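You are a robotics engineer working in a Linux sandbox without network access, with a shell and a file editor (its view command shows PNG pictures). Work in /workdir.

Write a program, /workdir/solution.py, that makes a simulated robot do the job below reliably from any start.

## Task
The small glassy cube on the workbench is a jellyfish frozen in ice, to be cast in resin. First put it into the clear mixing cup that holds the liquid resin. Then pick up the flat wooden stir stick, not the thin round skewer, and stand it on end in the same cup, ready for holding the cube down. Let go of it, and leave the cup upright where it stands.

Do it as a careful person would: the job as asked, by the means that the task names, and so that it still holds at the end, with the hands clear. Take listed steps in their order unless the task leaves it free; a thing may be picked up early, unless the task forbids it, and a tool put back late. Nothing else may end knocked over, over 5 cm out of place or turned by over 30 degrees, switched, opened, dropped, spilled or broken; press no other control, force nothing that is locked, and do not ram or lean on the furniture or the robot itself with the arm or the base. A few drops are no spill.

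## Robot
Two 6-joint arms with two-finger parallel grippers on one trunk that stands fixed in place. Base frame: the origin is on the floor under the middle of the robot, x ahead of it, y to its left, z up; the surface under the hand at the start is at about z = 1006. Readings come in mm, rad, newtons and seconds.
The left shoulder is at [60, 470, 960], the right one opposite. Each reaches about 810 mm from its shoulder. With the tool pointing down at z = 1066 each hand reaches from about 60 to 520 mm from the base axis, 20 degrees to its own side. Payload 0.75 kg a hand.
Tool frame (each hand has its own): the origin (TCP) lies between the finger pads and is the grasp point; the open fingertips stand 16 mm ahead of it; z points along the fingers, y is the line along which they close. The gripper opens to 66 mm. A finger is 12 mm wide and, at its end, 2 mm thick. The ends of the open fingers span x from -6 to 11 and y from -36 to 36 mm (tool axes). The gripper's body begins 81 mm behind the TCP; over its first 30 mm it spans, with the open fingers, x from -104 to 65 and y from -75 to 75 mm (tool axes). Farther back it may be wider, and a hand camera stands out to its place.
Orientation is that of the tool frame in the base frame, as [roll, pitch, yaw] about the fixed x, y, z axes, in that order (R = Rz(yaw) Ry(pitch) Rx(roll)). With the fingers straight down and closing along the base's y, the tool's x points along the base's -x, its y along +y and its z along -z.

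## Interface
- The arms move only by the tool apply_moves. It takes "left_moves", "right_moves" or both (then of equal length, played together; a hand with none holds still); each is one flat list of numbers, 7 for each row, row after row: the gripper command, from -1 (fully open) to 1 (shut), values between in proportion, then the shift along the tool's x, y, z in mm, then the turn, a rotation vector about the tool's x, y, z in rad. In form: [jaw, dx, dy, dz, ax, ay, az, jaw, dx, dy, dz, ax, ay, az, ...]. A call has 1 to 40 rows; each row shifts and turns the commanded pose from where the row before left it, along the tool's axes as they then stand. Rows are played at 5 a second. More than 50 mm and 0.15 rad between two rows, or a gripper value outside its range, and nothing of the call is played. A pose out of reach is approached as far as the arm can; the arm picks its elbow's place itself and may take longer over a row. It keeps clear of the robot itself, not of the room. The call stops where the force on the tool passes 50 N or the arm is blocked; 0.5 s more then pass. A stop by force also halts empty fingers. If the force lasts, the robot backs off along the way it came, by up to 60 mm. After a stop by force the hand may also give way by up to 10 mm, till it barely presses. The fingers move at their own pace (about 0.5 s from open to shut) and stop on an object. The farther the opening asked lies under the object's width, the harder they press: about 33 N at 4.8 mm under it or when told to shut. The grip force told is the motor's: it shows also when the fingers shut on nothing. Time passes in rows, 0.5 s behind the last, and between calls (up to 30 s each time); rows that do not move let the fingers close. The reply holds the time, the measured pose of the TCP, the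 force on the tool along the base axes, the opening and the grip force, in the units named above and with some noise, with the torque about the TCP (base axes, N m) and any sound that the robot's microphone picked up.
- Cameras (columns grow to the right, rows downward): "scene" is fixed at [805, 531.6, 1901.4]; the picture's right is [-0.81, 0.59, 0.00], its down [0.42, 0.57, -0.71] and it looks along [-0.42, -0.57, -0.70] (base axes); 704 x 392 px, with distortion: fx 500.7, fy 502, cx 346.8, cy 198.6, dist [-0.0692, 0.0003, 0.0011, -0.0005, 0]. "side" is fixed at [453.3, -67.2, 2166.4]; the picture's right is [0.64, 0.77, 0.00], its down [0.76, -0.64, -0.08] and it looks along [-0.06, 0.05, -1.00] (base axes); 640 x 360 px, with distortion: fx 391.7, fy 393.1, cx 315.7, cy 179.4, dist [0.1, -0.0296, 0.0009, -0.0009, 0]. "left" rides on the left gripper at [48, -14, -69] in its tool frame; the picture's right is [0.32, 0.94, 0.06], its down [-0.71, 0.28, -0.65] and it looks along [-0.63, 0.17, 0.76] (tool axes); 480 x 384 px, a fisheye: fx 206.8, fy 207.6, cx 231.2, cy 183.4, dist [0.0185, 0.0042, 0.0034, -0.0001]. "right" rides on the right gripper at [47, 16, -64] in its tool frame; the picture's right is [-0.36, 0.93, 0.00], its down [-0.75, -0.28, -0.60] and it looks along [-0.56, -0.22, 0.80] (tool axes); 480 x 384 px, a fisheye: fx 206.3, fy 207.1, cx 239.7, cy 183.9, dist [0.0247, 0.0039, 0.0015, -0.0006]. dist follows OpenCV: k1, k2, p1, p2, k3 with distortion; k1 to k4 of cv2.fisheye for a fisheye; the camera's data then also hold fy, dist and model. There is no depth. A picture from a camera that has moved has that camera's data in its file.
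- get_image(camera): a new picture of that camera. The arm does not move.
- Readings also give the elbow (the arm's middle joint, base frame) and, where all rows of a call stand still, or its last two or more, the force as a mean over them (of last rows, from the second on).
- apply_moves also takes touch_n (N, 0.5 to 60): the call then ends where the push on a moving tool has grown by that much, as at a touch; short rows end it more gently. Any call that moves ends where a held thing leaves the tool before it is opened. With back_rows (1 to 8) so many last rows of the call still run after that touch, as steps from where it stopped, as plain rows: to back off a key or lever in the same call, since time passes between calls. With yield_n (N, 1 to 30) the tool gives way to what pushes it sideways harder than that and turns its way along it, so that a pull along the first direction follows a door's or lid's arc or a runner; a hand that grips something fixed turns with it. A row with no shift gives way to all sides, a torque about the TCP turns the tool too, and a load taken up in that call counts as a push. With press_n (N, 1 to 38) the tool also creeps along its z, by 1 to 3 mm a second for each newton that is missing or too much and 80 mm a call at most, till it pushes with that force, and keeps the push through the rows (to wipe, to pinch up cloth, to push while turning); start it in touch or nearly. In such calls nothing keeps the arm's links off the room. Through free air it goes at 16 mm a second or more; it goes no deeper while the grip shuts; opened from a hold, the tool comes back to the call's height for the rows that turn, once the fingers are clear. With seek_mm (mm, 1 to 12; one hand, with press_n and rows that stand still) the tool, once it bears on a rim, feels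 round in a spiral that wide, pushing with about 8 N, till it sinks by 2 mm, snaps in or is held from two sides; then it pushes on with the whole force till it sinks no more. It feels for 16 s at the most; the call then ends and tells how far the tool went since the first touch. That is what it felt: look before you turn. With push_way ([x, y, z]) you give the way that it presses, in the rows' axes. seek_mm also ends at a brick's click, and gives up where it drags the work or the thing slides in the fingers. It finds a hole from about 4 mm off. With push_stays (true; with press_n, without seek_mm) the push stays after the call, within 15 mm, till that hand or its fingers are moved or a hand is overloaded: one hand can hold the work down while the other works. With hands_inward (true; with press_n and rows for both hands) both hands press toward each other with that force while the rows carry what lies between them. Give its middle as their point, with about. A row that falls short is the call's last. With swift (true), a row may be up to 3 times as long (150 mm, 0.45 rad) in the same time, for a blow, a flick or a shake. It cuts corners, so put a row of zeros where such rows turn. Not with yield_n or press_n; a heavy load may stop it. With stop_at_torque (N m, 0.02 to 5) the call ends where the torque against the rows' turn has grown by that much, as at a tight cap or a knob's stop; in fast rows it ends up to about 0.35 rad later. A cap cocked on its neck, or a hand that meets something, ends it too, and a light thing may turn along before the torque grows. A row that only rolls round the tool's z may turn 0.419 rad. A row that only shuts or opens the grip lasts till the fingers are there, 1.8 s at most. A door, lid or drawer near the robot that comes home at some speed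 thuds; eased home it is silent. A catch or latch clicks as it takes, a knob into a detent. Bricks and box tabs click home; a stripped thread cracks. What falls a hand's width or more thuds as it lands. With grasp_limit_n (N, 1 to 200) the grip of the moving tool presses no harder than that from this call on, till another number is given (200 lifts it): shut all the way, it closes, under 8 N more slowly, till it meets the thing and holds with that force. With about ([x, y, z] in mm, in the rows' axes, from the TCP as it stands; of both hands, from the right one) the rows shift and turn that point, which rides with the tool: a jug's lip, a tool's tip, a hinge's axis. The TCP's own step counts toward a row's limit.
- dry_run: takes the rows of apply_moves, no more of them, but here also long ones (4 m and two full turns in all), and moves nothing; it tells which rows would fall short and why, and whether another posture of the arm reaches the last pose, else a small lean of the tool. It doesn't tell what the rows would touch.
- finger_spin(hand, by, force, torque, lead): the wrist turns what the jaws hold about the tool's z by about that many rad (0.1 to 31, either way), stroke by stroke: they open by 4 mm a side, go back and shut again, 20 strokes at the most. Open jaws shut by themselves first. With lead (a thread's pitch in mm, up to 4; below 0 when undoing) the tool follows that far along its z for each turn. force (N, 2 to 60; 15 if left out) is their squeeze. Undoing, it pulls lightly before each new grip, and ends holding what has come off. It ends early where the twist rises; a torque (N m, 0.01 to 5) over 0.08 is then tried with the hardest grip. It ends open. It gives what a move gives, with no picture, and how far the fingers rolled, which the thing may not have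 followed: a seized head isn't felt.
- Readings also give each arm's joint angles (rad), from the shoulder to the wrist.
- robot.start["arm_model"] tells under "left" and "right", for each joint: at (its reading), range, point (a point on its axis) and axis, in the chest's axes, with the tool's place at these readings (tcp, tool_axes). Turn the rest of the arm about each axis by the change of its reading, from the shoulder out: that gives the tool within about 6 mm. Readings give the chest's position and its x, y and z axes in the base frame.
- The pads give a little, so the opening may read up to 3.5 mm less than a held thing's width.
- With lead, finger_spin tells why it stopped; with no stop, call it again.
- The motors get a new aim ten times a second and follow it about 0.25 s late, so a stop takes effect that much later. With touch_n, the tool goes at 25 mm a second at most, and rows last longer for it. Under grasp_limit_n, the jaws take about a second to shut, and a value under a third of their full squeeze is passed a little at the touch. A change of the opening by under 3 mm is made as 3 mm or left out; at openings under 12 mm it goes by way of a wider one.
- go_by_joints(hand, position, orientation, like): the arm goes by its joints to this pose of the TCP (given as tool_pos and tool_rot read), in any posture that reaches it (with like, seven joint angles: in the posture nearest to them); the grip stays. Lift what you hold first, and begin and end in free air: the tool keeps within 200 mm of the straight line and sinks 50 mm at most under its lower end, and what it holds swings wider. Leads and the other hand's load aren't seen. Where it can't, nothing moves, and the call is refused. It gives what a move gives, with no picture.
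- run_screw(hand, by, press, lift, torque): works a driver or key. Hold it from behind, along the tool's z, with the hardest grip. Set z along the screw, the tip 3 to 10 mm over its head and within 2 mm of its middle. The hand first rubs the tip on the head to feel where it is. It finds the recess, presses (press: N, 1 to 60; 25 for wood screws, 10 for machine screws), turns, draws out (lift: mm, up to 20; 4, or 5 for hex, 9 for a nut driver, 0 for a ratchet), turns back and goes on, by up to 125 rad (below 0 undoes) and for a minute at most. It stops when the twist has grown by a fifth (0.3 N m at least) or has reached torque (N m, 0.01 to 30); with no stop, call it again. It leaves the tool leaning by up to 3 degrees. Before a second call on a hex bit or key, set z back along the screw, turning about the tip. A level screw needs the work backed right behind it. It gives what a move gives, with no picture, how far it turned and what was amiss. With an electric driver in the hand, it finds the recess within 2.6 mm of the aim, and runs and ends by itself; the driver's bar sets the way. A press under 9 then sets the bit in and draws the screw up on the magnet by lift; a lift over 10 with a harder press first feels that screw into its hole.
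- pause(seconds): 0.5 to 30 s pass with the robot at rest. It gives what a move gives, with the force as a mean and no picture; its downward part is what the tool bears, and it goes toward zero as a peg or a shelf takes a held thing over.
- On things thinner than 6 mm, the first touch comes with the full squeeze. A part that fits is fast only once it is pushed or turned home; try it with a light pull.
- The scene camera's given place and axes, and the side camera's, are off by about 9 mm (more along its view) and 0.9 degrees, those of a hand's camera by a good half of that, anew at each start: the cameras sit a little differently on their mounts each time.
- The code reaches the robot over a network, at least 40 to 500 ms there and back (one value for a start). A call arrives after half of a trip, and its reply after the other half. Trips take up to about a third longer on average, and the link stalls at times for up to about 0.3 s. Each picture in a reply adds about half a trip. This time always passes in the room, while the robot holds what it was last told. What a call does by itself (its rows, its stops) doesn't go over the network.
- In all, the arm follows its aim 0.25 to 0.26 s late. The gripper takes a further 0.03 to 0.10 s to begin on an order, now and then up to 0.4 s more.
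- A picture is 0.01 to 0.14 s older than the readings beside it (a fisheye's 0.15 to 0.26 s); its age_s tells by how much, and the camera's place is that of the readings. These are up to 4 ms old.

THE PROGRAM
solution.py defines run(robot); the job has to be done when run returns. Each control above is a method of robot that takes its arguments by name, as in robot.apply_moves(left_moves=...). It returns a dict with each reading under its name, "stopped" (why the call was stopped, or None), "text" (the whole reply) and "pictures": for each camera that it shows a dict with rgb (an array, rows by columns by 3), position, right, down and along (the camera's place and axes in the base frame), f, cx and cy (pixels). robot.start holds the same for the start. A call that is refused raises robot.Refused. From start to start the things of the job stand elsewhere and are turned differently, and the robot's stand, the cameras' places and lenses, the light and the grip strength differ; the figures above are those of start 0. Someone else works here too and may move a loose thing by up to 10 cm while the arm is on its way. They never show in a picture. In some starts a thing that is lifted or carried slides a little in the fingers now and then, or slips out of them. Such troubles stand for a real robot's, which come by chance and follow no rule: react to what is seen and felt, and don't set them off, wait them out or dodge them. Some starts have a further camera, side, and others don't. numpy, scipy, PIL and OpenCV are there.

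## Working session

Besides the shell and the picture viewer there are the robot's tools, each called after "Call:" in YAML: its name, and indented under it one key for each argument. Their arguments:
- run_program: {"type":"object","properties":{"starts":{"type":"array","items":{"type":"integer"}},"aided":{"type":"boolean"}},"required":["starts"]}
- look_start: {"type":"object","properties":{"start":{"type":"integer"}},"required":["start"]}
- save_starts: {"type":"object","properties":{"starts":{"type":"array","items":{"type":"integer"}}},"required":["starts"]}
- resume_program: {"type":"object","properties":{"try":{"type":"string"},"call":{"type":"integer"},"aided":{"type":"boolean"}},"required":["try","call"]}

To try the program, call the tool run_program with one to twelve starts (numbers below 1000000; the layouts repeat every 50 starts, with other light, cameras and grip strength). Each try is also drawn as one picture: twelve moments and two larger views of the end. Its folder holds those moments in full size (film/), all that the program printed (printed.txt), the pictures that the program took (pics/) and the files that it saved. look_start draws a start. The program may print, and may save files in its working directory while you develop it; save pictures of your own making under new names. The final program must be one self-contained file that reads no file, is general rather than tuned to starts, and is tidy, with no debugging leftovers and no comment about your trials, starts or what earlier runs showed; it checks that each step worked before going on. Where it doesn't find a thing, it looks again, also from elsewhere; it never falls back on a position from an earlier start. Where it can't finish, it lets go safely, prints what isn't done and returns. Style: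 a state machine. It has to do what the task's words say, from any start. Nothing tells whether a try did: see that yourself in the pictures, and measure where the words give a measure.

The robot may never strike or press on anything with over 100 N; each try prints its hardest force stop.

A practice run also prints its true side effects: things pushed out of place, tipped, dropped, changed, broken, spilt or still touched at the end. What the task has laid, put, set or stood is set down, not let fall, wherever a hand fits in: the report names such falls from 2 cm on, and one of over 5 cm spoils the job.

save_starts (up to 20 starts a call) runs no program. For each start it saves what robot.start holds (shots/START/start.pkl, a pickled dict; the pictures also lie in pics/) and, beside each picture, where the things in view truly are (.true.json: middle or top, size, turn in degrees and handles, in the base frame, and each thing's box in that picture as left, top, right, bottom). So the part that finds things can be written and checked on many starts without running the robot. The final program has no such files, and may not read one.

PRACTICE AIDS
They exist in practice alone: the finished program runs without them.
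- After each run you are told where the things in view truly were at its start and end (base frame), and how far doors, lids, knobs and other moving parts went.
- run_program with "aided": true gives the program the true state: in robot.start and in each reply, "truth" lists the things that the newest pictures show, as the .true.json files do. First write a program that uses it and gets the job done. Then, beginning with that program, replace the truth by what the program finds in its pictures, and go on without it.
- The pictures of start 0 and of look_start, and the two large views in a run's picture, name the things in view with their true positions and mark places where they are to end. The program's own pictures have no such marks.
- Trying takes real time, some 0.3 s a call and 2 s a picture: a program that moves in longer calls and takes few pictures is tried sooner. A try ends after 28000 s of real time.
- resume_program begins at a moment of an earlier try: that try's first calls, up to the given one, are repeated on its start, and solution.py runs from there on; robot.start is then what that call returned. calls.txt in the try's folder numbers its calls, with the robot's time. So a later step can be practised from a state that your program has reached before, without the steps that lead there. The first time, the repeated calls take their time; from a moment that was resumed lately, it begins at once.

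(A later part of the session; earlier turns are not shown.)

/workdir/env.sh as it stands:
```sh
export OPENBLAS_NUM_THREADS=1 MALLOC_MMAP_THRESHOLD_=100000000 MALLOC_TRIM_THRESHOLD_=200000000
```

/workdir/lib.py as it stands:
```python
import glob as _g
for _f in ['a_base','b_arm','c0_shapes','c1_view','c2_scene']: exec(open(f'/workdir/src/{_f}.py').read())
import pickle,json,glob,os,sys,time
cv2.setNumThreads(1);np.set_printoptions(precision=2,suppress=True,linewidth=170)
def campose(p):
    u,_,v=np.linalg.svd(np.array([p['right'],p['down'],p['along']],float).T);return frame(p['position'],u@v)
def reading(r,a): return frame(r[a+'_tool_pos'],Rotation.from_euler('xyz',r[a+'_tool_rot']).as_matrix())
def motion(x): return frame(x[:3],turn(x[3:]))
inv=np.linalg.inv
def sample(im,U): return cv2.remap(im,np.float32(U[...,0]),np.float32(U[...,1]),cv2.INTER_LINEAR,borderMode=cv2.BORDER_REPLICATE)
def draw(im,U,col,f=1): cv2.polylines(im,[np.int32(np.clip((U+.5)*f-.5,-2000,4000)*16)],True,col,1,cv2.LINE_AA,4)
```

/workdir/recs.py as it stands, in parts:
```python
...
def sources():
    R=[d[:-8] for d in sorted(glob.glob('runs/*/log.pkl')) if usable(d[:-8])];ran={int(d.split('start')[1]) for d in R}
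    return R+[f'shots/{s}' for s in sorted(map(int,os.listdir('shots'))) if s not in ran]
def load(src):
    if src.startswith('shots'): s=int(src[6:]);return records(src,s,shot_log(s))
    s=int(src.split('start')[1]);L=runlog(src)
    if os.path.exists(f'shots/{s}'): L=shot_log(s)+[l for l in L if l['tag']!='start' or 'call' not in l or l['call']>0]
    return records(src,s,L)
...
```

View /workdir/v/a.png

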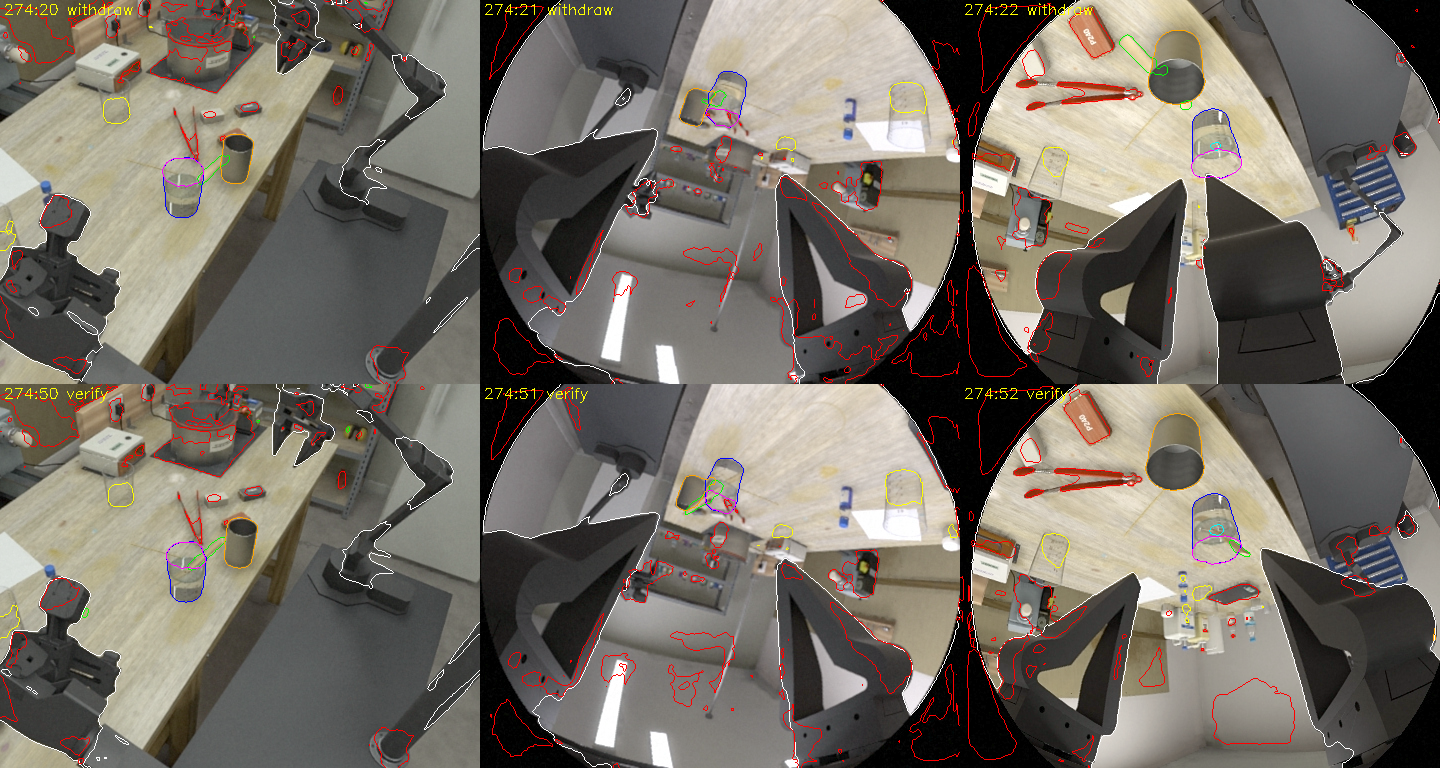

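```bash
cd /workdir && cat relabel.py label.py train.py; ls data | wc -l; du -sh data fits; free -m; df -h . | tail -1
```

```text
"""python relabel.py NET [pack] [src...]: refit cameras/hands to the net's masks, with the truth as prior."""
from label import *
import net
from types import SimpleNamespace as NS
from multiprocessing import Pool
RAW=int(os.environ.get('RAW',1))
MODEL=pickle.load(open('shots/0/start.pkl','rb'))['arm_model']
class Known(Scene):
    def fix(s,g,v,sd): s.filter.drift(g,sd,0);s.filter[g]=v
    def measure(s,f,groups,target,sd):
        v,J=s.filter.linearise(f,groups);s.filter=s.filter.updated(Measurement(target-v+J@s.filter.mean,J,np.diag(np.ones(len(v))*sd**2)))
    def raw(s,view,name,R=2.5):
        o=next(s.outlines(view,name));N=outward_normals(o.pixels);t=np.arange(-R-1.25,R+1.3,.25);U=o.pixels[:,None]+t[:,None]*N[:,None];pr=sample(view.lab,U)
        d=np.linalg.norm(pr[:,8:]-pr[:,:-8],axis=2);d=(d+np.roll(d,1,0)+np.roll(d,-1,0))/3;k=d.argmax(1);e=t[4:-4][k]
        ok=(k>0)&(k<d.shape[1]-1)&(d.max(1)>.06)&(d.max(1)>1.8*d.min(1))&(view.read('clear',U).min(1)>.9)
        if name!='tin': ok&=view.read('tin',U).max(1)<.4
        if name in('stick','tin'): ok&=view.read('cup',U).max(1)<.4
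        if name!='cube': ok&=view.read('cube',U).max(1)<.4
        return o,N,e,ok
    def raw_update(s,view,names):
        prior=s.filter
        for R in(2.5,2,1.5):
            rows=[]
            for n in names:
                o,N,e,ok=s.raw(view,n,R)
                if ok.sum()<8 or cv2.contourArea(np.float32(o.pixels))/cv2.arcLength(np.float32(o.pixels),True)<2: continue
                J=np.einsum('ni,nij->nj',N,o.slopes)[ok];var=(.4**2+({'cube':.4,'cup':1.}.get(n,.25)*o.pixels_per_mm[ok])**2)*(1+(2.5*e[ok]/R)**2)*max(ok.sum()/30,1)
                rows.append((e[ok]+J@s.filter.mean,J,np.diag(var)+.03))
            if not rows: break
            s.filter=prior.updated(Measurement(np.concatenate([r[0] for r in rows]),np.vstack([r[1] for r in rows]),linalg.block_diag(*[r[2] for r in rows])))
def make_view(r,P):
    p=picture(r);v=View(r['cam'],p,dict(zip(CH,cv2.split(net.predict(P,p['rgb'])))));x=np.log(cv2.GaussianBlur(p['rgb'].astype('f4'),(0,0),.7)/level_of(p['rgb'])+1.)*2
    v.lab=cv2.transform(x,np.float32([[.33,.34,.33],[1.3,0,-1.3],[.6,-1.2,.6]]));return v
def refit(src,P):
    R=load(src);arms={}
    for r in R:
        if r['cam'] in r['hands'] and r['cam'] not in arms: a=arms[r['cam']]=Arm(NS(start=dict(r['read'],arm_model=MODEL,pictures={r['cam']:r['pic']})),r['cam']);a.take(R[0]['read'])
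    S=Known(arms,{r['cam'] for r in R});st=R[0]['start'];S.fix('bench',R[-1]['bench'],.25);S.fix('scale',0,0);last={}
    for n,t in R[-1]['things'].items():
        size=t['size'].copy()
        if n=='stick': size[2]=USUAL_SIZE[n][2]*size[0]/205
        S.fix(n+' size',np.log(size/USUAL_SIZE[n]),np.minimum(.25/size,.02))
    for r in R:
        c=r['cam']
        if(st,c) in MNT: S.fix(c+' camera',MNT[st,c],0)
        if(st,c) in FIX: M=inv(campose(r['pic']))@r['pose'];S.fix(c+' camera',np.r_[M[:3,3],turn_between(np.eye(4),M)],[1,1,2,.001,.001,.001])
    def guess(v):
        C=v.pose
        if v.camera in arms: a=arms[v.camera];B=a.bracket;H=C@inv(B);e=(a.slopes(a.inverse(H)[0])-S.zeroed[a.name])@S.filter[a.name+' joints'];C=frame(H[:3,3]+e[:3],turn(e[3:])@H[:3,:3])@B
        return C@motion(S.filter[v.camera+' camera'])
    for _,G in itertools.groupby(R,lambda r:r['read']['t']):
        G=list(G);V=[make_view(r,P) for r in G]
        for a,arm in arms.items():
            q=arm.joints;arm.take(G[0]['read']);ch=min(.14+.35*np.linalg.norm(arm.joints-q),.8);S.filter.drift(a,ch*S.HAND_ERROR,np.sqrt(1-ch*ch))
        names=[]
        for n in('tin','stick','cube','cup'):
            if n not in G[-1]['things']: continue
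            t=G[-1]['things'][n];T=t['truth'];key=(t['place'],*T['centre'],T['yaw']);c=np.array(T['centre']);fresh=any(g['things'][n]['fresh'] for g in G if n in g['things'])
            if t['place']=='bench':
                if last.get(n)!=key: S.put(n,'bench',frame(c*[1,1,0],t['pose'][:3,:3]),[.3,.3,0,0,0,.006])
            elif t['place'] in arms:
                if last[n][0]!=t['place']: S.put(n,t['place'],inv(arms[t['place']].reading)@t['pose'],[5,1.,5,.04,.1,.04])
                S.filter.drift(n,[.7,.1,.7,.004,.02,.004] if n=='cube' else [4,.3,4,.004,.05,.004])
                if fresh: S.measure(lambda:S.pose(n)[:3,3],[n,t['place']],c,.4)
                if n=='stick':
                    S.measure(lambda:transform(inv(S.held(n)),np.array([7.5,0,15]))[1:],[n],np.zeros(2),1.5)
                    if fresh: S.measure(lambda:np.ptp(transform(S.pose(n),SHAPES[n]*S.size(n))[:,2:],axis=0),[n,t['place']],np.diff(T['foot_top_z']),2.5)
            elif n=='stick' and t['place']=='cup':
                lean=np.arccos(min((np.diff(T['foot_top_z'])[0]-2.5)/t['size'][0],1));best=[];L=t['size'][0]
                if last[n][0]!='cup' or abs(np.subtract(last[n][1:],key[1:])).max()>2:
                    W=V+[make_view(r,P) for r in R[G[-1]['i']+1:] if abs(np.subtract(r['things'][n]['truth']['centre'],c)).max()<3]
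                    for q in(0,2):
                        A=turn((np.radians(T['yaw'])+q*np.pi/2)*UP)@turn([0,lean-np.pi/2,0]);X=c+np.linspace(.2,.48,8)[:,None]*L*A[:,0]
                        best.append((sum(sample(cv2.dilate(v.masks[n],np.ones((5,5))),v.lens.project(transform(inv(guess(v)),X))[None]/2).mean() for v in W),q,A))
                    b=max(best,key=lambda b:b[0]);G[0]['note']=([round(float(b[0]),1) for b in best],np.degrees(lean).round(),T['tilt'])
                    S.put(n,'cup',frame(c-(S.bench+S.size(n)[2]/2)*UP,b[2]),[.5,.5,.5,.05,.05,.05]);sl=S.filter.slots[n][3:];S.filter.covariance[np.ix_(sl,sl)]+=.3**2*np.outer(b[2][:,0],b[2][:,0])
                S.filter.drift(n,[.3,.3,.3,.006,.006,.02])
            else: last[n]=key;continue
            last[n]=key;names.append(n)
        order=sorted(zip(G,V),key=lambda x:x[0]['cam'] in arms)
        for r,v in order:
            r['fit']={}
            if r['cam'] in arms and not r['own'] and r['hands'][r['cam']]['force']<3: S.filter=S.align(v,'fingers',S.filter).filter
            todo=sorted(names,key=lambda n:-v.compare(n,S.silhouette(v,n))[0]*{'tin':1.,'stick':.9,'cube':.95,'cup':.8}[n])
            for n in todo+todo:
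                if r['fit'].get(n,(0,0,0,0))[3] or v.compare(n,S.silhouette(v,n))[0]<.08: continue
                f=S.align(v,n,S.filter);ok=f.overlap>(.45 if S.place[n]=='bench' else .3) and f.filter.strain<40;r['fit'][n]=(f.share,f.overlap,f.filter.strain,ok)
                if ok: S.filter=f.filter
            if RAW: S.raw_update(v,[n for n,f in r['fit'].items() if f[3] and n!='cup'])
        for r,v in order:
            r['pose']=S.camera(v);f=v.lens.focal[0];r['things']={n:dict(t) for n,t in G[-1]['things'].items()};r['resid']={}
            for a in arms:
                J=np.c_[np.eye(6),arms[a].jacobian-S.zeroed[a]];sl=np.r_[S.filter.slots[a],S.filter.slots[a+' joints']]
                r['hands'][a]=dict(r['hands'][a],pose=S.hand(a),error=J@S.filter.mean[sl],cov=J@S.filter.covariance[np.ix_(sl,sl)]@J.T)
            sd=np.sqrt(np.trace(r['hands'][r['cam']]['cov'][3:,3:])/3) if r['cam'] in arms else 0;r['band']=(0,0) if sd<.011 else(2*sd,3)
            for n in names:
                o=next(S.outlines(v,n));w=v.read('clear',o.pixels[None])[0]+1e-3;J=np.einsum('ni,nij->nj',outward_normals(o.pixels),o.slopes);px=np.sqrt(np.average((J@S.filter.covariance*J).sum(1),weights=w))
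                r['things'][n].update(pose=S.pose(n),size=S.size(n),known=True,band=(0,0) if px<1.3 else(2*px/f,0),px=px,match=v.compare(n,o.pixels))
                if px<1.3:
                    o,N,e,ok=S.raw(v,n,3);X=transform(inv(r['pose'])@S.pose(n),SHAPES[n]*S.size(n));loc=v.lens.outline(X)@SHAPES[n]
                    if len(loc)==len(e): r['resid'][n]=np.c_[loc,np.where(ok,e,np.nan),v.edges(n,o.pixels,N,4)[0],o.pixels_per_mm].astype('f4')
    return R
def job(src):
    R=refit(src,P);name=src.replace('/','_')
    pickle.dump([dict(r,pic={k:v for k,v in r['pic'].items() if k!='jpg'}) for r in R],open(f'fits/{name}.pkl','wb'))
    if 'pack' in sys.argv: pickle.dump([pack(r) for r in R],open(f'data/{name}.pkl','wb'))
def fitted(src):
    R=pickle.load(open(f"fits/{src.replace('/','_')}.pkl",'rb'))
    for r,q in zip(R,load(src)): r['pic']=q['pic']
    return R
if __name__=='__main__':
    P=pickle.load(open(sys.argv[1],'rb'));os.makedirs('fits',exist_ok=True)
    with Pool(2) as p: p.map(job,[a for a in sys.argv[2:] if '/' in a] or sources(),1)
"""Targets and weights (half resolution) for one record."""
from recs import *
from net import CH,level_of
IX={n:i for i,n in enumerate(CH)};_R={}
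def rays(lens):
    k=tuple(lens.focal)+tuple(lens.centre)
    if k not in _R:
        if len(_R)>8: _R.clear()
        w,h=lens.extent//2;U=np.stack(np.meshgrid(np.arange(w),np.arange(h)),-1).reshape(-1,2)*2+.5;q=(U-lens.centre)/lens.focal
        def mk(q):
            if not lens.fisheye: return unit(np.c_[q,np.ones(len(q))])
            a=np.linalg.norm(q,axis=1)+1e-9;return np.c_[q*(np.sin(a)/a)[:,None],np.cos(a)]
        for _ in range(9): q=q+.8*(U-lens.project(1000*mk(q)))/lens.focal
        _R[k]=mk(q).reshape(h,w,3).astype('f4')
    return _R[k]
def hit_planes(D,N,b):
    """first hit of rays from the origin with {N x<=b}"""
    lo=np.zeros(D.shape[:2],'f4');hi=np.full(D.shape[:2],1e6,'f4')
    for n,c in zip(np.float32(N),np.float32(b)):
        d=D@n+np.float32(1e-9);t=c/d;lo=np.maximum(lo,np.where(d<0,t,0));hi=np.minimum(hi,np.where(d>0,t,np.float32(1e6)))
    return np.where(lo<hi,lo,np.float32(1e6))
def hit_box(D,T,lo,hi):
    N=np.r_[T[:3,:3].T,-T[:3,:3].T];return hit_planes(D,N,np.r_[hi,-np.array(lo)]+N@T[:3,3])
def hit_hull(D,P):
    from scipy.spatial import ConvexHull
    E=np.unique(ConvexHull(P).equations.round(4),axis=0);return hit_planes(D,E[:,:3],-E[:,3])
def hit_capsule(D,a,b,r):
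    a=np.float32(a);v=np.float32(b-a);dv=D@v;da=D@a;s=np.clip((da*dv-a@v)/(v@v-dv*dv+1e-3),0,1);t=da+s*dv
    d2=a@a+2*s*(a@v)+s*s*(v@v)-t*t;return np.where((d2<r*r)&(t>r),t,np.float32(1e6))
def fill(U,shape,grow=1):
    """anti-aliased polygon, grown by `grow` full-resolution px"""
    h,w=shape;out=np.zeros((h,w),'f4');V=(np.clip(U,-3000,3000)+.5)/2
    x0,y0=np.maximum(np.floor(V.min(0))-3,0).astype(int);x1,y1=np.minimum(np.ceil(V.max(0))+3,[w,h]).astype(int)
    if x1<=x0 or y1<=y0: return out
    m=np.zeros(((y1-y0)*8,(x1-x0)*8),'u1');cv2.fillPoly(m,[np.int32(np.round(((V-[x0,y0])*8-.5)*16))],255,cv2.LINE_8,4)
    if grow: m=cv2.dilate(m,np.uint8(np.hypot(*np.mgrid[-4:5,-4:5])<=4*grow-.3))
    out[y0:y1,x0:x1]=cv2.resize(cv2.blur(m,(9,9)),(x1-x0,y1-y0),interpolation=cv2.INTER_AREA)/255;return out
def sil(lens,P,shape,grow=1):
    if unit(P)[:,2].max()<(.1 if lens.fisheye else .6): return np.zeros(shape,'f4')
    Q=lens.outline(P,1.)@P
    if len(Q)>=160:
        ax=unit(unit(Q).mean(0));A=np.r_[Q,P];r=unit(np.array([ax[2],0,-ax[0]]));u=unit(A);fl=u@np.c_[r,np.cross(ax,r)]/np.maximum(u@ax,.02)[:,None]
        if(u@ax).min()>.05:
            hv=cv2.convexHull(np.float32(100*fl[len(Q):]),returnPoints=False).ravel()+len(Q);k=np.r_[:len(Q),hv];f=fl[k]-fl[k].mean(0);Q=A[k[np.argsort(np.arctan2(f[:,1],f[:,0]))]]
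    return fill(lens.project(Q),shape,grow)
def dist_out(m): return 2*np.minimum(cv2.distanceTransform(np.uint8(m<.5),cv2.DIST_L2,3),1e4)
def grow(m,px): return dist_out(m.astype('f4'))<=px
def edge(m): return np.maximum(dist_out(m),dist_out(1-m))
def finger_parts(w,s):
    P=finger_wedge(0,1);E=P[:4]+(P[4:]-P[:4])*np.array([1.82,1.33,1.82,1.33])[:,None]
    K=np.array([[x,20.25+10*np.cos(t),-47.5+10*np.sin(t)] for x in(-24,24) for t in np.arange(12)*np.pi/6]);B=np.array([[x,y,z] for x in(-17,20.4) for y in(8,26.4) for z in(-55,-85)])
    return [(Q+[0,w/2,0])*[1,s,1] for Q in(np.r_[P,E],K,B)]
def robot_core(D,C,h,own):
    T=C@h['pose'];w=h['opening']/2;p=lambda x:transform(C,x);wrist=transform(T,np.array([0,0,-200.]))
    d=[hit_capsule(D,p(h['shoulder']),p(h['elbow']),35),hit_box(D,T,(-25,-73,-103),(25,73,-80))]
    if not own: d+=[hit_capsule(D,p(h['elbow']),wrist,45),hit_capsule(D,wrist,transform(T,np.array([0,0,-110.])),40),hit_box(D,T,(-104,-21,-140),(30,21,-97))]
    if not own: d+=[hit_box(D,T,(-14,lo,-78),(17,hi,-40)) for lo,hi in((w+10,w+27),(-w-27,-w-10))]
    if not own: d+=[hit_box(D,T,(-15,lo,-50),(18,hi,16)) for lo,hi in((w,w+20),(-w-20,-w))]
    return np.min(d,0)<1e5
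def robot_depth(D,C,h,own):
    T=C@h['pose'];w=h['opening']/2;p=lambda x:transform(C,x);wrist=transform(T,np.array([0,0,-200.]))
    d=[hit_capsule(D,p(h['shoulder']),p(h['elbow']),55),hit_capsule(D,p(h['shoulder']),p(h['shoulder']-[0,0,50]),85),hit_box(D,T,(-38,-88,-112),(38,88,-70))]
    if not own: d+=[hit_capsule(D,p(h['elbow']),wrist,65),hit_capsule(D,wrist,transform(T,np.array([0,0,-110.])),58),hit_box(D,T,(-115,-35,-150),(72,35,-85)),hit_box(D,T,(25,-35,-90),(72,35,-50))]
    if not own: d+=[hit_box(D,T,(-30,lo,-100),(30,hi,22)) for lo,hi in((w-5,w+40),(-w-40,-w+5))]
    return np.min(d,0)
def labels(r,pic=None):
    pic=pic or picture(r);lens=Lens(pic);D=rays(lens);sh=D.shape[:2];C=inv(r['pose']);f=lens.focal[0];rough=r['band'][0]>0
    Y=np.zeros(sh+(8,),'f4');W=np.ones(sh+(8,),'f4');small=cv2.resize(pic['rgb'],sh[::-1],interpolation=cv2.INTER_AREA).astype('f4');lev=level_of(pic['rgb']);g=small.mean(2)/lev
    depth=np.min([robot_depth(D,C,h,a==r['cam']) for a,h in r['hands'].items()],0);hull=depth<1e5
    dark=np.clip((.6-g)/.15+.5,0,1)*(small.max(2)-small.min(2)<.25*small.max(2)+14);hid=hull*dark;sure=np.any([robot_core(D,C,h,a==r['cam']) for a,h in r['hands'].items()],0);wh=np.where(hull,np.where((hid>.1)&~sure|(hid<.9)&sure&(g<.75),0,.2),1).astype('f4');core=np.zeros(sh,'f4');border=np.zeros(sh,bool)
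    if r['cam'] in r['hands']:
        h=r['hands'][r['cam']];T=C@h['pose'];ang=np.arccos(np.clip(D[...,2],-1,1));top=np.zeros(sh,bool);top[:sh[0]//2]=1
        B=np.int32(ang*200);m=np.bincount(B[top],g[top],400)/np.maximum(np.bincount(B[top],minlength=400),1);k=200+np.argmax((m[198:358]+m[197:357]-m[201:361]-m[202:362])*(m[203:363]<.1)*(m[203:363]>0))
        if m[k+3]<.1: border=B>=k
        tips=np.zeros(sh,bool)
        for s in(-1,1):
            P=finger_wedge(h['opening'],s)
            for k,Q in enumerate(finger_parts(h['opening'],s)):
                Q=transform(T,Q);m=sil(lens,Q,sh);core=np.maximum(core,m);depth=np.minimum(depth,np.where(m>.3,50,1e6) if k else cv2.erode(hit_hull(D,Q),np.ones((3,3))))
            tips|=grow(sil(lens,transform(T,np.r_[P[:4],P[:4]+(P[4:]-P[:4])*.7]),sh),10)
        if r['own']:
            hid=np.where(tips,core,np.maximum(hid,core));wh[core>.5]=.25;wh[edge(core)<5]*=.3;wh[tips]=1
        else:
            near=edge(core)<28;hid=np.where(near,dark,np.maximum(hid,core));wh[near]=.03;depth[near]=50;core=core*~near
        hid[border]=1;wh[border]=.3;depth[border]=0;wh[edge(border.astype('f4'))<4]*=.2
    S={};Z={}
    for n,t in r['things'].items():
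        T=C@t['pose'];c=T[:3,3]
        if t['known']: S[n]=sil(lens,transform(T,SHAPES[n]*t['size']),sh);Z[n]=np.minimum(cv2.erode(hit_box(D,T,-t['size']/2,t['size']/2),np.ones((5,5))),np.linalg.norm(c)+120)
        else: S[n]=np.float32(D@unit(c)>np.sqrt(max(1-((t['size'].max()*(.8 if n!='stick' else .53))/np.linalg.norm(c))**2,0)));Z[n]=np.linalg.norm(c)+60
    for n in('cube','stick','cup','mouth','tin'):
        b='cup' if n=='mouth' else n;i=IX[n]
        if b not in r['things']: W[...,i]=0;continue
        t=r['things'][b];T=C@t['pose'];d=np.linalg.norm(T[:3,3]);m=S[b] if n==b else sil(lens,transform(T,SHAPES[n]*t['size']),sh)
        bd=t.get('band',r['band']);band=f*(bd[0]+bd[1]/max(d-t['size'].max()/3,60))
        if n=='cube' and t['place']=='cup':
            a=np.arccos(np.clip(D@unit(T[:3,3]),-1,1));m=np.float32(a*f<f*13/d-band);Y[...,i]=m;W[...,i]=np.maximum(m*.5,(a*f>f*45/d+band))
        elif not t['known']: W[...,i]=~grow(m,band+3)
        else:
            Y[...,i]=m
            if n!='tin' and 'tin' in S: W[...,i]=np.where((S['tin']>.5)&(Z['tin']<Z[b])&grow(m,6),.2,1)
            if band: W[...,i]=np.where(edge(m)>band,1,.03+.03*m)
            if n in('cube','stick') and t['place']!='bench':
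                cu=r['things']['cup'];P=transform(t['pose'],SHAPES[n]*t['size']);low=P[P[:,2].argmin()]-cu['pose'][:3,3]
                if np.hypot(*low[:2])<55 and low[2]<.3*cu['size'][2]:
                    liquid=sil(lens,transform(C@cu['pose'],np.r_[ring(.4,-.5),ring(.48,.25)]*cu['size']),sh);W[...,i]*=np.where(grow(liquid,band+1),.0 if band else .03,1)
        if n==b and t['known'] and not band:
            front=(m>.1)&(Z[b]<depth-3);wh[front&(hid>.1)]=0
        W[...,i]*=np.where(grow((hid>.4)&(depth<Z[b]+3),2),np.where(grow(m,band+25),0,.3),1)
    Y[...,IX['hidden']]=hid;W[...,IX['hidden']]=wh
    # clutter footprints, 15 mm over the bench
    Dw=D@np.float32(r['pose'][:3,:3].T);tt=(r['bench']+15-r['pose'][2,3])/np.minimum(Dw[...,2],-1e-3);X=r['pose'][:2,3]+tt[...,None]*Dw[...,:2];seen=(Dw[...,2]<-.12)&(tt<1800)&(tt>0)
    G=np.zeros((500,800),'u1');gp=lambda p:np.int32(np.round([(p[...,1]+1000)/2.5,p[...,0]/2.5])).T
    names=[t['name'] for t in r['clutter']]
    if 'tongs' in names and names.count('spare mixing cup')==2 and 'blue dye bottle' in names:
        P=np.vstack([ring(120,0)+t['pose'][:3,3] for t in r['things'].values() if t['place']=='bench']+[ring(30+t['size'][0]/2,0)+t['centre'] for t in r['clutter'] if t['name'] in('tongs','sanding block','spare mixing cup','blue dye bottle','hard felt polishing block')])
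        cv2.fillConvexPoly(G,cv2.convexHull(gp(P)),1)
    zone=seen&(sample(G,np.stack([(X[...,1]+1000)/2.5,X[...,0]/2.5],-1))>0);low=np.zeros(sh,'f4');tall=low.copy();wl=np.ones(sh,'f4')
    for t in r['clutter']:
        n=t['name'];a=np.array(t['size'])/2
        if n.endswith('cap') or 'skewer' in n or np.linalg.norm(np.array(t['centre'][:2])-[450,0])>900: continue
        L=(X-t['centre'][:2])@turn(np.radians(t['yaw'])*UP)[:2,:2]
        e=np.hypot(L[...,0],L[...,1])-a[0] if any(k in n for k in('cup','bottle','beaker')) else np.maximum(abs(L[...,0])-a[0],abs(L[...,1])-a[1])
        if n=='tongs':
            box=seen&(e<14+14*np.hypot(Dw[...,0],Dw[...,1])/np.maximum(-Dw[...,2],.1))
            if box.any():
                q=np.log((small[...,0]+6)/(small[...,1]+6));red=box&(q-np.percentile(q[box],25)>.42)
                hinge=box&(e<4)&(g<.55)&grow(red,4)
                k=int(np.clip(f*12/np.median(tt[box]),1,15))|1;m=cv2.morphologyEx(np.uint8(red|hinge),cv2.MORPH_CLOSE,cv2.getStructuringElement(cv2.MORPH_ELLIPSE,(k,k)))>0
                low=np.maximum(low,m);wl[seen&(e<3)&~m]=.1
        elif a[2]>20: tall=np.maximum(tall,seen&(e<0))
        else: low=np.maximum(low,seen&(e<0))
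        zone|=seen&(e<12)
    for n,m,w in(('low',low,wl),('tall',tall,1)):
        w=w*(zone&~grow((hid>.4)&(depth<tt),3))
        for b,t in r['things'].items():
            if b=='tin' or t['place']!='bench' or b=='cube': w=w*np.where(S[b]>.5,np.where(grow(m,6),0,1),1)
        if rough: w=w*0
        Y[...,IX[n]]=m;W[...,IX[n]]=w
    return np.uint8(Y*255+.5),np.uint8(W*255+.5)
COL=np.array([[255,255,0],[0,255,0],[255,0,0],[255,0,255],[0,165,255],[255,255,255],[0,0,255],[0,255,255]])
def overlay(rgb,Y,W=None,f=1):
    im=cv2.resize(np.uint8(255*(rgb[...,::-1]/255)**.75),None,fx=f,fy=f,interpolation=cv2.INTER_CUBIC if f>1 else cv2.INTER_AREA)
    for i in range(8):
        for A,th,k in((W,.02,.35),(Y,.5,1)):
            if A is None: continue
            m=cv2.resize(np.float32(A[...,i]),im.shape[1::-1])>th;e=m&~(cv2.erode(np.uint8(m),cv2.getStructuringElement(cv2.MORPH_CROSS,(3,3)))>0);im[e]=k*COL[i]+(1-k)*im[e]
    return im
def pack(r):
    pic=picture(r);Y,W=labels(r,pic);spots=[]
    for i in range(8):
        m=(Y[...,i]>128)&(W[...,i]>100)
        if i==5: m=(Y[...,i]>60)&(Y[...,i]<200)&(W[...,i]==255)
        if m.sum()>3: p=np.argwhere(m)[:,::-1]*2;spots.append((i,p[np.random.randint(len(p),size=12)]))
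    return dict(jpg=r['pic']['jpg'],lab=zlib.compress(np.stack([Y[...,:4],Y[...,4:],W[...,:4],W[...,4:]]).tobytes(),3),shape=Y.shape[:2],spots=spots,level=level_of(pic['rgb']),rough=r['band'][0]>0,**{k:r[k] for k in('src','start','i','cam','tag')})
if __name__=='__main__':
    from mont import mont
    R=load(sys.argv[1]);ims=[];t0=time.time()
    for i in map(int,sys.argv[2].split(',')):
        p=picture(R[i]);Y,W=labels(R[i],p);ims.append(overlay(p['rgb'],Y/255,W/255,700/p['rgb'].shape[1] if R[i]['cam'][0]=='s' else 1.02))
    print(time.time()-t0);cv2.imwrite('v/a.png',mont(ims,2))
"""python train.py OUT STEPS LR [INIT]"""
from lib import *
import net,multiprocessing as mp
out,steps,lr=sys.argv[1],int(sys.argv[2]),float(sys.argv[3]);S=224;B=5;ZOOM=float(os.environ.get('ZOOM',1.6));HOLD=eval(os.environ.get('HOLD','()'))
D=[d for f in sorted(glob.glob('data/*.pkl')) for d in pickle.load(open(f,'rb')) if d['start']%50 not in HOLD]
import collections
cnt=collections.Counter((d['src'],d['cam'],d['tag'] if d['cam'][0]!='s' else '') for d in D)
pw=np.array([(2.2 if d['cam'][0]=='s' else 1)*(.6 if d['rough'] else 1)/cnt[d['src'],d['cam'],d['tag'] if d['cam'][0]!='s' else '']**.3 for d in D]);pw=np.cumsum(pw/pw.sum())
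P=pickle.load(open(sys.argv[4],'rb')) if len(sys.argv)>4 else net.init(np.random.default_rng(0))
N=sum(p.size for p in P);sh=lambda n:np.frombuffer(mp.RawArray('f',n),'f4')
def views(buf):
    o=np.cumsum([0]+[p.size for p in P]);return [buf[a:b].reshape(p.shape) for a,b,p in zip(o,o[1:],P)]
buf=sh(N);buf[:]=np.concatenate([p.ravel() for p in P]);P=views(buf);GB=[sh(N),sh(N)];G=[views(g) for g in GB];bar=mp.Barrier(2)
CW=np.float32([2,2,1,1.3,.7,.6,.5,.5]);SP=np.array([1.3,1.5,.6,.8,.4,.6,.5,.5])
def crop(rng):
    d=D[min(np.searchsorted(pw,rng.random()),len(D)-1)];h,w=d['shape'];im=cv2.imdecode(d['jpg'],1);L=np.frombuffer(zlib.decompress(d['lab']),'u1').reshape(4,h,w,4)
    z=np.exp(rng.uniform(np.log(.75),np.log(ZOOM if d['cam'][0]=='s' else 1.3))) if rng.random()<.7 else rng.uniform(.92,1.08)
    if d['spots'] and rng.random()<.8:
        p=SP[[i for i,_ in d['spots']]];c=d['spots'][rng.choice(len(p),p=p/p.sum())][1][rng.integers(12)]+rng.uniform(-70,70,2)/z
    else: c=rng.uniform([50,50],[2*w-50,2*h-50])
    a=rng.uniform(-np.pi,np.pi) if rng.random()<.6 else rng.normal(0,.3);plain=rng.random()<.15
    if plain: z=1;a=np.pi/2*rng.integers(4)*(rng.random()<.5);c=np.round(c/2)*2-.5
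    A=np.array([[np.cos(a),-np.sin(a)],[np.sin(a),np.cos(a)]])*[rng.choice([-1,1]),1]/z
    if not plain: A=A+rng.normal(0,.025,(2,2))
    t=c-A@np.full(2,(S-1)/2);fl=cv2.INTER_LINEAR|cv2.WARP_INVERSE_MAP
    x=cv2.warpAffine(im,np.c_[A,t],(S,S),flags=fl).astype('f4');M=np.c_[A,(t+A@[.5,.5]-.5)/2];L=[cv2.warpAffine(l,M,(S//2,S//2),flags=fl) for l in L]
    Y=np.concatenate(L[:2],2).astype('f4')/255;W=np.concatenate(L[2:],2).astype('f4')/255
    u=rng.random()
    if u<.25: x=cv2.GaussianBlur(x,(0,0),rng.uniform(.4,1.))
    elif u<.5: x=cv2.addWeighted(x,1.7,cv2.GaussianBlur(x,(0,0),1),-.7,0)
    if rng.random()<.6: n=NOISE[rng.integers(len(NOISE)-x.size):][:x.size].reshape(x.shape);x+=np.float32(rng.uniform(0,4))*n
    s=np.exp(rng.normal(0,.18));C=(s*np.eye(3)+(1-s)/3+rng.normal(0,.015,(3,3)))*np.exp(rng.normal(0,.05,(3,1))+rng.normal(0,.2))/d['level']
    x=cv2.log(np.maximum(cv2.transform(x,np.float32(C)),0)+np.float32(.2*np.exp(rng.normal(0,.12))))*np.float32(1.5*np.exp(rng.normal(0,.13)))
    return x,Y,W
NOISE=np.random.default_rng(1).normal(size=2000000).astype('f4')
def ortho(X):
    X=X/(np.linalg.norm(X)+1e-12)
    for _ in range(5): A=X.T@X;X=X@(3.4445*np.eye(len(A),dtype='f4')-4.775*A+2.0315*A@A)
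    return X
def work(k):
    rng=np.random.default_rng();mine=[i for i in range(len(P)) if(i//2)%2==k];M={i:0*P[i] for i in mine};V={i:0*P[i] for i in mine};t0=time.time();st=np.zeros((3,8));gn=None
    for it in range(steps):
        GB[k][:]=0
        for b in range(B):
            x,Y,W=crop(rng);tp=[];z=net.forward(P,x,tp);p=1/(1+np.exp(-np.clip(z,-16,16)));e=(p-Y)*W
            near=cv2.blur(cv2.dilate(np.minimum(Y,1-Y),None),(7,7));dz=e*(.35+3*near)*(CW/(S*S/40));g=net.backward(P,tp,dz)
            n=np.sqrt(sum(float((a*a).sum()) for a in g));gn=n if gn is None else .99*gn+.01*min(n,3*gn)
            for a,c in zip(G[k],g): a+=c*np.float32(min(1,3*gn/(n+1e-9)))
            if b==0: st+=np.array([np.ones(Y.size//8,'f4')@q.reshape(-1,8) for q in(np.minimum(p,Y)*W,np.maximum(p,Y)*W,e*e)])
        bar.wait();r=lr*min(1,(it+1)/150,(1-it/steps)/.6+.01)
        for i in mine:
            g=G[0][i]+G[1][i]
            if g.ndim==2 and i<len(P)-2: M[i]=.93*M[i]+g;P[i]*=np.float32(1-r*.03);P[i]-=np.float32(r)*ortho(g+.93*M[i])
            else: M[i]=.9*M[i]+.1*g;V[i]=.99*V[i]+.01*g*g;P[i]-=np.float32(r*.15)*M[i]/(np.sqrt(V[i]/(1-.99**(it+1)))+1e-9)
        bar.wait()
        if k==0 and((it+1)%(steps//20)==0 or it==steps-1):
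            print(it+1,int(time.time()-t0),'IoU',(100*st[0]/st[1]).round(1),'sq',(st[2]/(steps//20)).round(1),flush=True);st*=0;pickle.dump([p.copy() for p in P],open(out,'wb'))
print(len(D),'pictures',N,'weights',flush=True);q=mp.Process(target=work,args=(1,),daemon=True);q.start();work(0)
101
445M	data
37M	fits
               total        used        free      shared  buff/cache   available
Mem:            3983         387        3489          13         351        3596
Swap:              0           0           0
/dev/vda        252G  6.5G   75G   8% /
```

```bash
cd /workdir && cat net.py | head -80; cat replay.py repsum.py; ls *.py; ls runs | awk -F_ '{print $1}' | uniq -c | tr '\n' ' '
```

```text
"""numpy U-Net: forward/backward on one picture."""
import numpy as np,cv2
from numpy.lib.stride_tricks import as_strided
from scipy.linalg.blas import sgemm
CH=("cube","stick","cup","mouth","tin","hidden","low","tall")
WIDTHS=(32,32,48,48,48)
def shapes(W=WIDTHS):
    S=[];c=12
    for w in W: S+=[(c,w),(w,w)];c=w
    S+=[(W[i],W[i-1]) for i in range(len(W)-2,0,-1)]
    return S+[(W[0],W[0]),(W[0],len(CH))]
def init(rng,W=WIDTHS):
    P=[];S=shapes(W)
    for k,(a,b) in enumerate(S):
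        g=.5 if(k%2==1 and k<2*len(W)) else .2 if k==len(S)-1 else .8 if k>=2*len(W) else 1
        P+=[(rng.normal(size=(9*a,b))*g*np.sqrt(2/9/a)).astype('f4'),np.zeros(b,'f4')]
    P[-1]-=3.5
    return P
def pad(x):
    h,w,c=x.shape;p=np.zeros((h+3,w+2,c),'f4');p[1:h+1,1:-1]=x;return p.reshape(-1,c)
def conv_p(p,h,w,W,b=None):
    c=p.shape[1];n=h*(w+2);y=np.empty((n,W.shape[-1]),'f4');y[:]=0 if b is None else b;W=W.reshape(9,c,-1)
    step=max(128,900000//(c*W.shape[2]))
    for s in range(0,n,step):
        e=min(n,s+step);yt=y[s:e].T
        for k in range(9):
            o=k//3*(w+2)+k%3;sgemm(1.,W[k].T,p[s+o:e+o].T,1.,yt,0,0,1)
    return y.reshape(h,w+2,-1)[:,:w]
def conv_b(p,dy,W,need=True):
    h,w,co=dy.shape;c=p.shape[1];q=pad(dy);n=h*(w+2);d=q[w+3:w+3+n];dW=np.zeros((9,c,co),'f4')
    step=max(128,900000//(c*co))
    for s in range(0,n,step):
        e=min(n,s+step);dt=d[s:e].T
        for k in range(9):
            o=k//3*(w+2)+k%3;sgemm(1.,dt,p[s+o:e+o].T,1.,dW[k].T,0,1,1)
    db=np.ones(n,'f4')@d
    dx=conv_p(q,h,w,np.ascontiguousarray(W.reshape(9,c,co)[::-1].transpose(0,2,1))) if need else None
    return dx,dW.reshape(9*c,co),db
def rs(x,f): return cv2.resize(x,None,fx=f,fy=f,interpolation=cv2.INTER_LINEAR)
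def up_b(d):
    for _ in range(2):
        e,o=d[0::2],d[1::2];r=.75*(e+o);r[1:]+=.25*o[:-1];r[:-1]+=.25*e[1:];r[0]+=.25*e[0];r[-1]+=.25*o[-1];d=r.transpose(1,0,2)
    return d
def s2d(x):
    h,w,_=x.shape;return x.reshape(h//2,2,w//2,6).transpose(0,2,1,3).reshape(h//2,w//2,12)
def forward(P,x,tape=None):
    k=0;L=(len(P)//2)//3
    def cv(x,relu=True):
        nonlocal k
        p=pad(x);y=conv_p(p,*x.shape[:2],P[2*k],P[2*k+1]);k+=1
        y=np.maximum(y,0) if relu else np.ascontiguousarray(y)
        if tape is not None: tape.append((p,y>0 if relu else None))
        return y
    x=s2d(x);sk=[]
    for l in range(L):
        x=cv(rs(x,.5) if l else x);x=x+cv(x);sk.append(x)
    for s in sk[-2::-1]: x=cv(rs(x,2)+s)
    return cv(x,False)
def backward(P,tape,d):
    G=[None]*len(P);k=len(tape);L=k//3
    def bk(d):
        nonlocal k
        k-=1;p,m=tape[k]
        dx,G[2*k],G[2*k+1]=conv_b(p,d if m is None else d*m,P[2*k],k>0);return dx
    d=bk(d);sk=[]
    for l in range(L-1): d=bk(d);sk.append(d);d=up_b(d)
    for l in range(L-1,-1,-1):
        d=bk(d+bk(d))
        if l:
            s=np.ascontiguousarray(sk[l-1]);h,w,c=d.shape;s.reshape(h,2,w,2,c)[:]+=(.25*d)[:,None,:,None];d=s
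    return G
def level_of(rgb): return max(float(np.percentile(rgb[::4,::4],80)),20.)
def predict(P,rgb):
    h,w,_=rgb.shape;x=np.pad(rgb,((0,-h%32),(0,-w%32),(0,0))).astype('f4')
    z=forward(P,np.log(x/level_of(rgb)+np.float32(.2))*np.float32(1.5))
    return 1/(1+np.exp(-np.clip(z[:h//2,:w//2],-30,30)))
if __name__=='__main__':
    import time
    cv2.setNumThreads(1);rng=np.random.default_rng(0)
    for W in[(16,32,48,48,48),(24,32,48,48,48),(32,32,48,48,48)]:
"""python replay.py NET [noside] [v] [src...]: run Scene over logged pictures; compare with the truth-based fits."""
from relabel import *
def replay(src):
    R=fitted(src);arms={};out=[];text=[]
    for r in R:
        if r['cam'] in r['hands'] and r['cam'] not in arms: a=arms[r['cam']]=Arm(NS(start=dict(r['read'],arm_model=MODEL,pictures={r['cam']:r['pic']})),r['cam']);a.take(R[0]['read'])
    R=[r for r in R if r['tag']!='start' and not('noside' in sys.argv and r['cam']=='side')]
    verd=[];votes=[]
    class T(Scene):
        def jump(s,v,n,e): r=Scene.jump(s,v,n,e);verd.extend([(n,'M')]*(r and e>0));return r
        def discover(s,v,n): verd.append((n,'D'));return Scene.discover(s,v,n)
        def follow(s,V,n): r=Scene.follow(s,V,n);verd.append((n,'+-'[not r]+(''.join(str(int(9.99*b)) if a>.2 else '.' for a,b in(v.compare(n,s.silhouette(v,n)) for v in V)) if s.place[n] not in(None,'cup') else '')));return r
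    S=T(arms,{r['cam'] for r in R})
    for _,G in itertools.groupby(R,lambda r:r['read']['t']):
        G=list(G);own=G[0]['cam'];G.sort(key=lambda r:(r['cam'] in arms,r['cam']==own));V=[make_view(r,P) for r in G];r=G[-1];t0=time.process_time()
        for n in('cube','stick'):
            p=r['things'][n]['place']
            if p in arms and S.place[n]=='bench': S.grip(n,arms[p])
            elif p not in arms and S.place[n] in arms: S.place[n]='cup' if p=='cup' else None
        for a in arms.values(): a.take(r['read'])
        verd.clear();target='stick' if r['things']['cube']['place']=='cup' else 'cube';shown=S.observe(V,USUAL_SIZE if len(V)>2 else [target]);o=dict(target=target,src=src,i=r['i'],tag=r['tag'],cam=r['cam'],cams=[g['cam'] for g in G],cpu=time.process_time()-t0,bench=S.bench-r['bench'],things={},hand=r['hands'][own]['pose'] if own in arms else None);line=f"{r['i']} {r['tag']} {''.join(g['cam'][:2] for g in G)} b{o['bench']:.1f}"
        for n,t in r['things'].items():
            v=''.join(x for m,x in verd if m==n);d=o['things'][n]=dict(v=v,true=t['place'],place=S.place[n],pose=t['pose']);line+=f' | {n}:{v}'
            if S.place[n] not in(None,'cup'):
                A,B=S.pose(n),t['pose'];d['abs']=(A-B)[:3,3];d['size']=S.size(n)-t['size']
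                if own in arms: A=r['hands'][own]['pose']@inv(S.hand(own))@A
                per={'cube':np.pi/2,'stick':np.pi}.get(n,1e-9);d['rel']=np.r_[(A-B)[:3,3],57*((heading_of(A[:,0])-heading_of(B[:,0])+per/2)%per-per/2)]
                if n=='stick': e=102*np.sign(B[:3,0]@(B-r['hands'][own]['pose'])[:3,3]) if own in arms else 0;dv=e*(A[:3,0]*np.sign(A[:3,0]@B[:3,0])-B[:3,0]);d['far']=d['rel'][:3]+dv;d['near']=(d['rel'][:3]-.8*dv)@B[:3,:3]
                line+=f" {d['rel'].round(1)}"
            elif t['place']=='cup' and S.place['cup']: d['votes']=(S.votes_in_cup(V,n),S.blob(V,n,S.clutter.grid).votes);line+=f" cup{np.round(d['votes'],1)}"
            else: line+=' none'
        out.append(o);text.append(line)
        if r['tag'] in('survey','low'): o['room']={k:v.astype('f2') for k,v in S.clutter.room.items()};o['grid']=S.clutter.grid[0,0]
    if 'v' in sys.argv: print(src,*text,sep='\n',flush=True)
    return out
if __name__=='__main__':
    P=pickle.load(open(sys.argv[1],'rb'))
    with Pool(2) as p: O=p.map(replay,[a for a in sys.argv[2:] if '/' in a] or [s for s in sources() if s[0]=='r'],1)
    pickle.dump(O,open('replay.pkl','wb'))
from lib import *
O=[o for r in pickle.load(open('replay.pkl','rb')) for o in r];np.set_printoptions(precision=1)
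def st(l,A):
    A=np.array(A)
    if len(A): print(f'{l:22s}',len(A),'mean',A.mean(0),'sd',A.std(0),'max',abs(A).max(0))
F=[r[0] for r in pickle.load(open('replay.pkl','rb'))];st('first bench',[[o['bench']] for o in F])
for n in USUAL_SIZE: st('first '+n,[np.r_[o['things'][n]['abs'],o['things'][n]['rel'][3]] for o in F if 'abs' in o['things'].get(n,{})])
for n in('cube','stick'):
    for tag in('high','mid','low','at','held','cupview','entry'):
        L=[o for o in O if o['tag']==tag and o['target']==n];T=[o['things'][n] for o in L]
        st(f'{n} {tag}',[np.r_[t.get('near' if tag in('high','mid','low','at') else 'far',t['rel'][:3]),t['rel'][3]] for t in T if 'rel' in t and '+' in t['v']])
        bad=[(o['src'][5:],o['i'],o['things'][n]['v']) for o in L if '+' not in o['things'][n]['v']]
        if bad: print('    unseen',len(bad),bad[:6])
    st(n+' entry cup',[o['things']['cup']['rel'][:3] for o in L if 'rel' in o['things']['cup']])
    st(n+' entry rel',[o['things'][n].get('far',o['things'][n]['rel'][:3])-o['things']['cup']['rel'][:3] for o in L if 'rel' in o['things']['cup'] and 'rel' in o['things'][n]])
    V=np.array([o['things'][n]['votes'] for o in O if o['tag']=='survey' and 'votes' in o['things'][n] and len(o['cams'])>2]);print('  votes',np.sort(V[:,0])[:8],np.sort(V[:,0]-V[:,1])[:8])
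bad=[(o['src'][5:],o['i'],o['tag'],n,t['v'],t['true'],t['place'],t['abs'].round().tolist() if 'abs' in t else None) for o in O for n,t in o['things'].items() if t['v'] and t['true']!='odd' and(t['place']!=t['true'] or 'rel' in t and '+' in t['v'] and np.linalg.norm(t['rel'][:3])>15)]
print(len(bad),*bad[:25],sep='\n');print('cpu',np.mean([o['cpu'] for o in O]),max(o['cpu'] for o in O))
build.py
clut.py
ed.py
fing1.py
fing2.py
fing3.py
fitstart.py
geo.py
herr.py
herr2.py
herr3.py
label.py
lay.py
lib.py
mont.py
moved.py
net.py
ortho.py
pack0.py
plantest.py
recs.py
relabel.py
replay.py
repsum.py
shape0.py
shapes.py
sol_dev.py
solution.py
still.py
summ.py
tl.py
train.py
vlog.py
vnet.py
when.py
      1 003       2 004       1 005       1 006       1 007       2 008       2 009       6 010      12 011      12 012      12 013       1 014       1 015       3 019       4 020       1 021       1 022       1 023      12 024       1 025       1 026      12 027       3 028      12 029      12 030 
```

```bash
cd /workdir && . ./env.sh && cat > pl.py <<'E'
from recs import *
for src in sources():
    if src[0]=='r' and src[5:8]>=sys.argv[1]:
        try: R=load(src)
        except Exception as e: print(src,'ERR',repr(e));continue
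        f=lambda n:' '.join(f"{k[0][0]}{'' if k[1] else '?'}{len(list(g))}" for k,g in itertools.groupby((r['things'][n]['place'],r['things'][n]['place'] in('bench','left','right') or any(q['things'][n]['fresh'] for q in R[max(r['i']-3,0):r['i']+4])) for r in R if n in r['things']))
        print(src[5:],len(R),'|',f('cube'),'|',f('stick'))
E
python pl.py 018; cat lib.py | head -30
```

```text
020_start208 48 | b12 l12 c24 | b32 r12 c4
020_start211 48 | b12 r12 c24 | b32 r12 c4
020_start233 48 | b12 l12 c24 | b32 r12 c4
020_start235 48 | b12 l12 c24 | b32 r12 c4
024_start201 48 | b12 l12 c24 | b32 r12 c4
024_start202 48 | b12 l12 c24 | b32 r12 c4
024_start223 64 | b12 l8 b8 r12 c24 | b48 r12 c4
024_start230 60 | b12 r12 c36 | b44 r12 c4
024_start231 48 | b12 l12 c24 | b32 r12 c4
024_start232 60 | b12 l12 c36 | b44 l12 c4
024_start234 61 | b12 r12 c37 | b45 r12 c4
024_start237 48 | b12 r12 c24 | b32 r12 c4
024_start238 48 | b12 l12 c24 | b32 r12 c4
024_start239 48 | b12 l12 c24 | b32 r12 c4
024_start258 48 | b12 l12 c24 | b32 r12 c4
024_start285 48 | b12 l12 c24 | b32 r12 c4
027_start203 44 | b16 l9 c19 | b32 r9 c3
027_start204 39 | b11 l9 c19 | b27 r9 c3
027_start205 39 | b11 l9 c19 | b27 r9 c3
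027_start206 39 | b11 r9 c19 | b27 r9 c3
027_start207 39 | b11 l9 c19 | b27 r9 c3
027_start209 69 | b11 r9 c49 | b27 r9 c33
027_start210 39 | b11 l9 c19 | b27 r9 c3
027_start212 39 | b11 l9 c19 | b27 r9 c3
027_start213 39 | b11 l9 c19 | b27 r9 c3
027_start214 39 | b11 l9 c19 | b27 r9 c3
027_start215 39 | b11 l9 c19 | b27 r9 c3
027_start273 52 | b11 l3 b10 r9 c19 | b40 r9 c3
028_start204 54 | b11 l11 c32 | b32 r14 c8
028_start210 59 | b11 l14 c34 | b35 r16 c8
028_start212 56 | b11 l11 c34 | b32 r16 c8
029_start216 52 | b12 l16 c24 | b36 r12 c4
029_start217 42 | b12 r9 c21 | b30 r9 c3
029_start218 39 | b11 l9 c19 | b27 r9 c3
029_start219 58 | b12 l12 c34 | b42 r12 c4
029_start220 39 | b11 r9 c19 | b27 r9 c3
029_start221 50 | b12 l12 c26 | b34 r12 c4
029_start222 49 | b12 l12 c25 | b33 l12 c4
029_start224 52 | b16 r12 c24 | b36 r12 c4
029_start225 44 | b16 r9 c19 | b32 r9 c3
029_start226 41 | b13 l9 c19 | b29 r9 c3
029_start227 53 | b12 l12 c29 | b37 r12 c4
029_start229 43 | b15 r9 c19 | b31 r9 c3
030_start250 56 | b12 l12 c32 | b40 r12 c4
030_start253 56 | b12 r12 c32 | b40 r12 c4
030_start254 46 | b11 l9 c26 | b34 r9 c3
030_start256 63 | b11 r9 c43 | b27 r6 o30
030_start257 76 | b12 l12 c52 | b32 r4 o40
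030_start260 36 | b11 l6 c19 | b24 r9 c3
030_start263 48 | b12 l12 c24 | b32 r12 c4
030_start265 117 | b11 l9 c97 | b27 r6 o84
030_start270 48 | b12 r12 c24 | b32 r12 c4
030_start274 53 | b14 r6 o33 | b41 r9 c3
030_start275 60 | b12 r4 o8 r12 c24 | b44 r12 c4
030_start278 48 | b12 l12 c24 | b32 r12 c4
import glob as _g
for _f in ['a_base','b_arm','c0_shapes','c1_view','c2_scene']: exec(open(f'/workdir/src/{_f}.py').read())
import pickle,json,glob,os,sys,time
cv2.setNumThreads(1);np.set_printoptions(precision=2,suppress=True,linewidth=170)
def campose(p):
    u,_,v=np.linalg.svd(np.array([p['right'],p['down'],p['along']],float).T);return frame(p['position'],u@v)
def reading(r,a): return frame(r[a+'_tool_pos'],Rotation.from_euler('xyz',r[a+'_tool_rot']).as_matrix())
def motion(x): return frame(x[:3],turn(x[3:]))
inv=np.linalg.inv
def sample(im,U): return cv2.remap(im,np.float32(U[...,0]),np.float32(U[...,1]),cv2.INTER_LINEAR,borderMode=cv2.BORDER_REPLICATE)
def draw(im,U,col,f=1): cv2.polylines(im,[np.int32(np.clip((U+.5)*f-.5,-2000,4000)*16)],True,col,1,cv2.LINE_AA,4)
```

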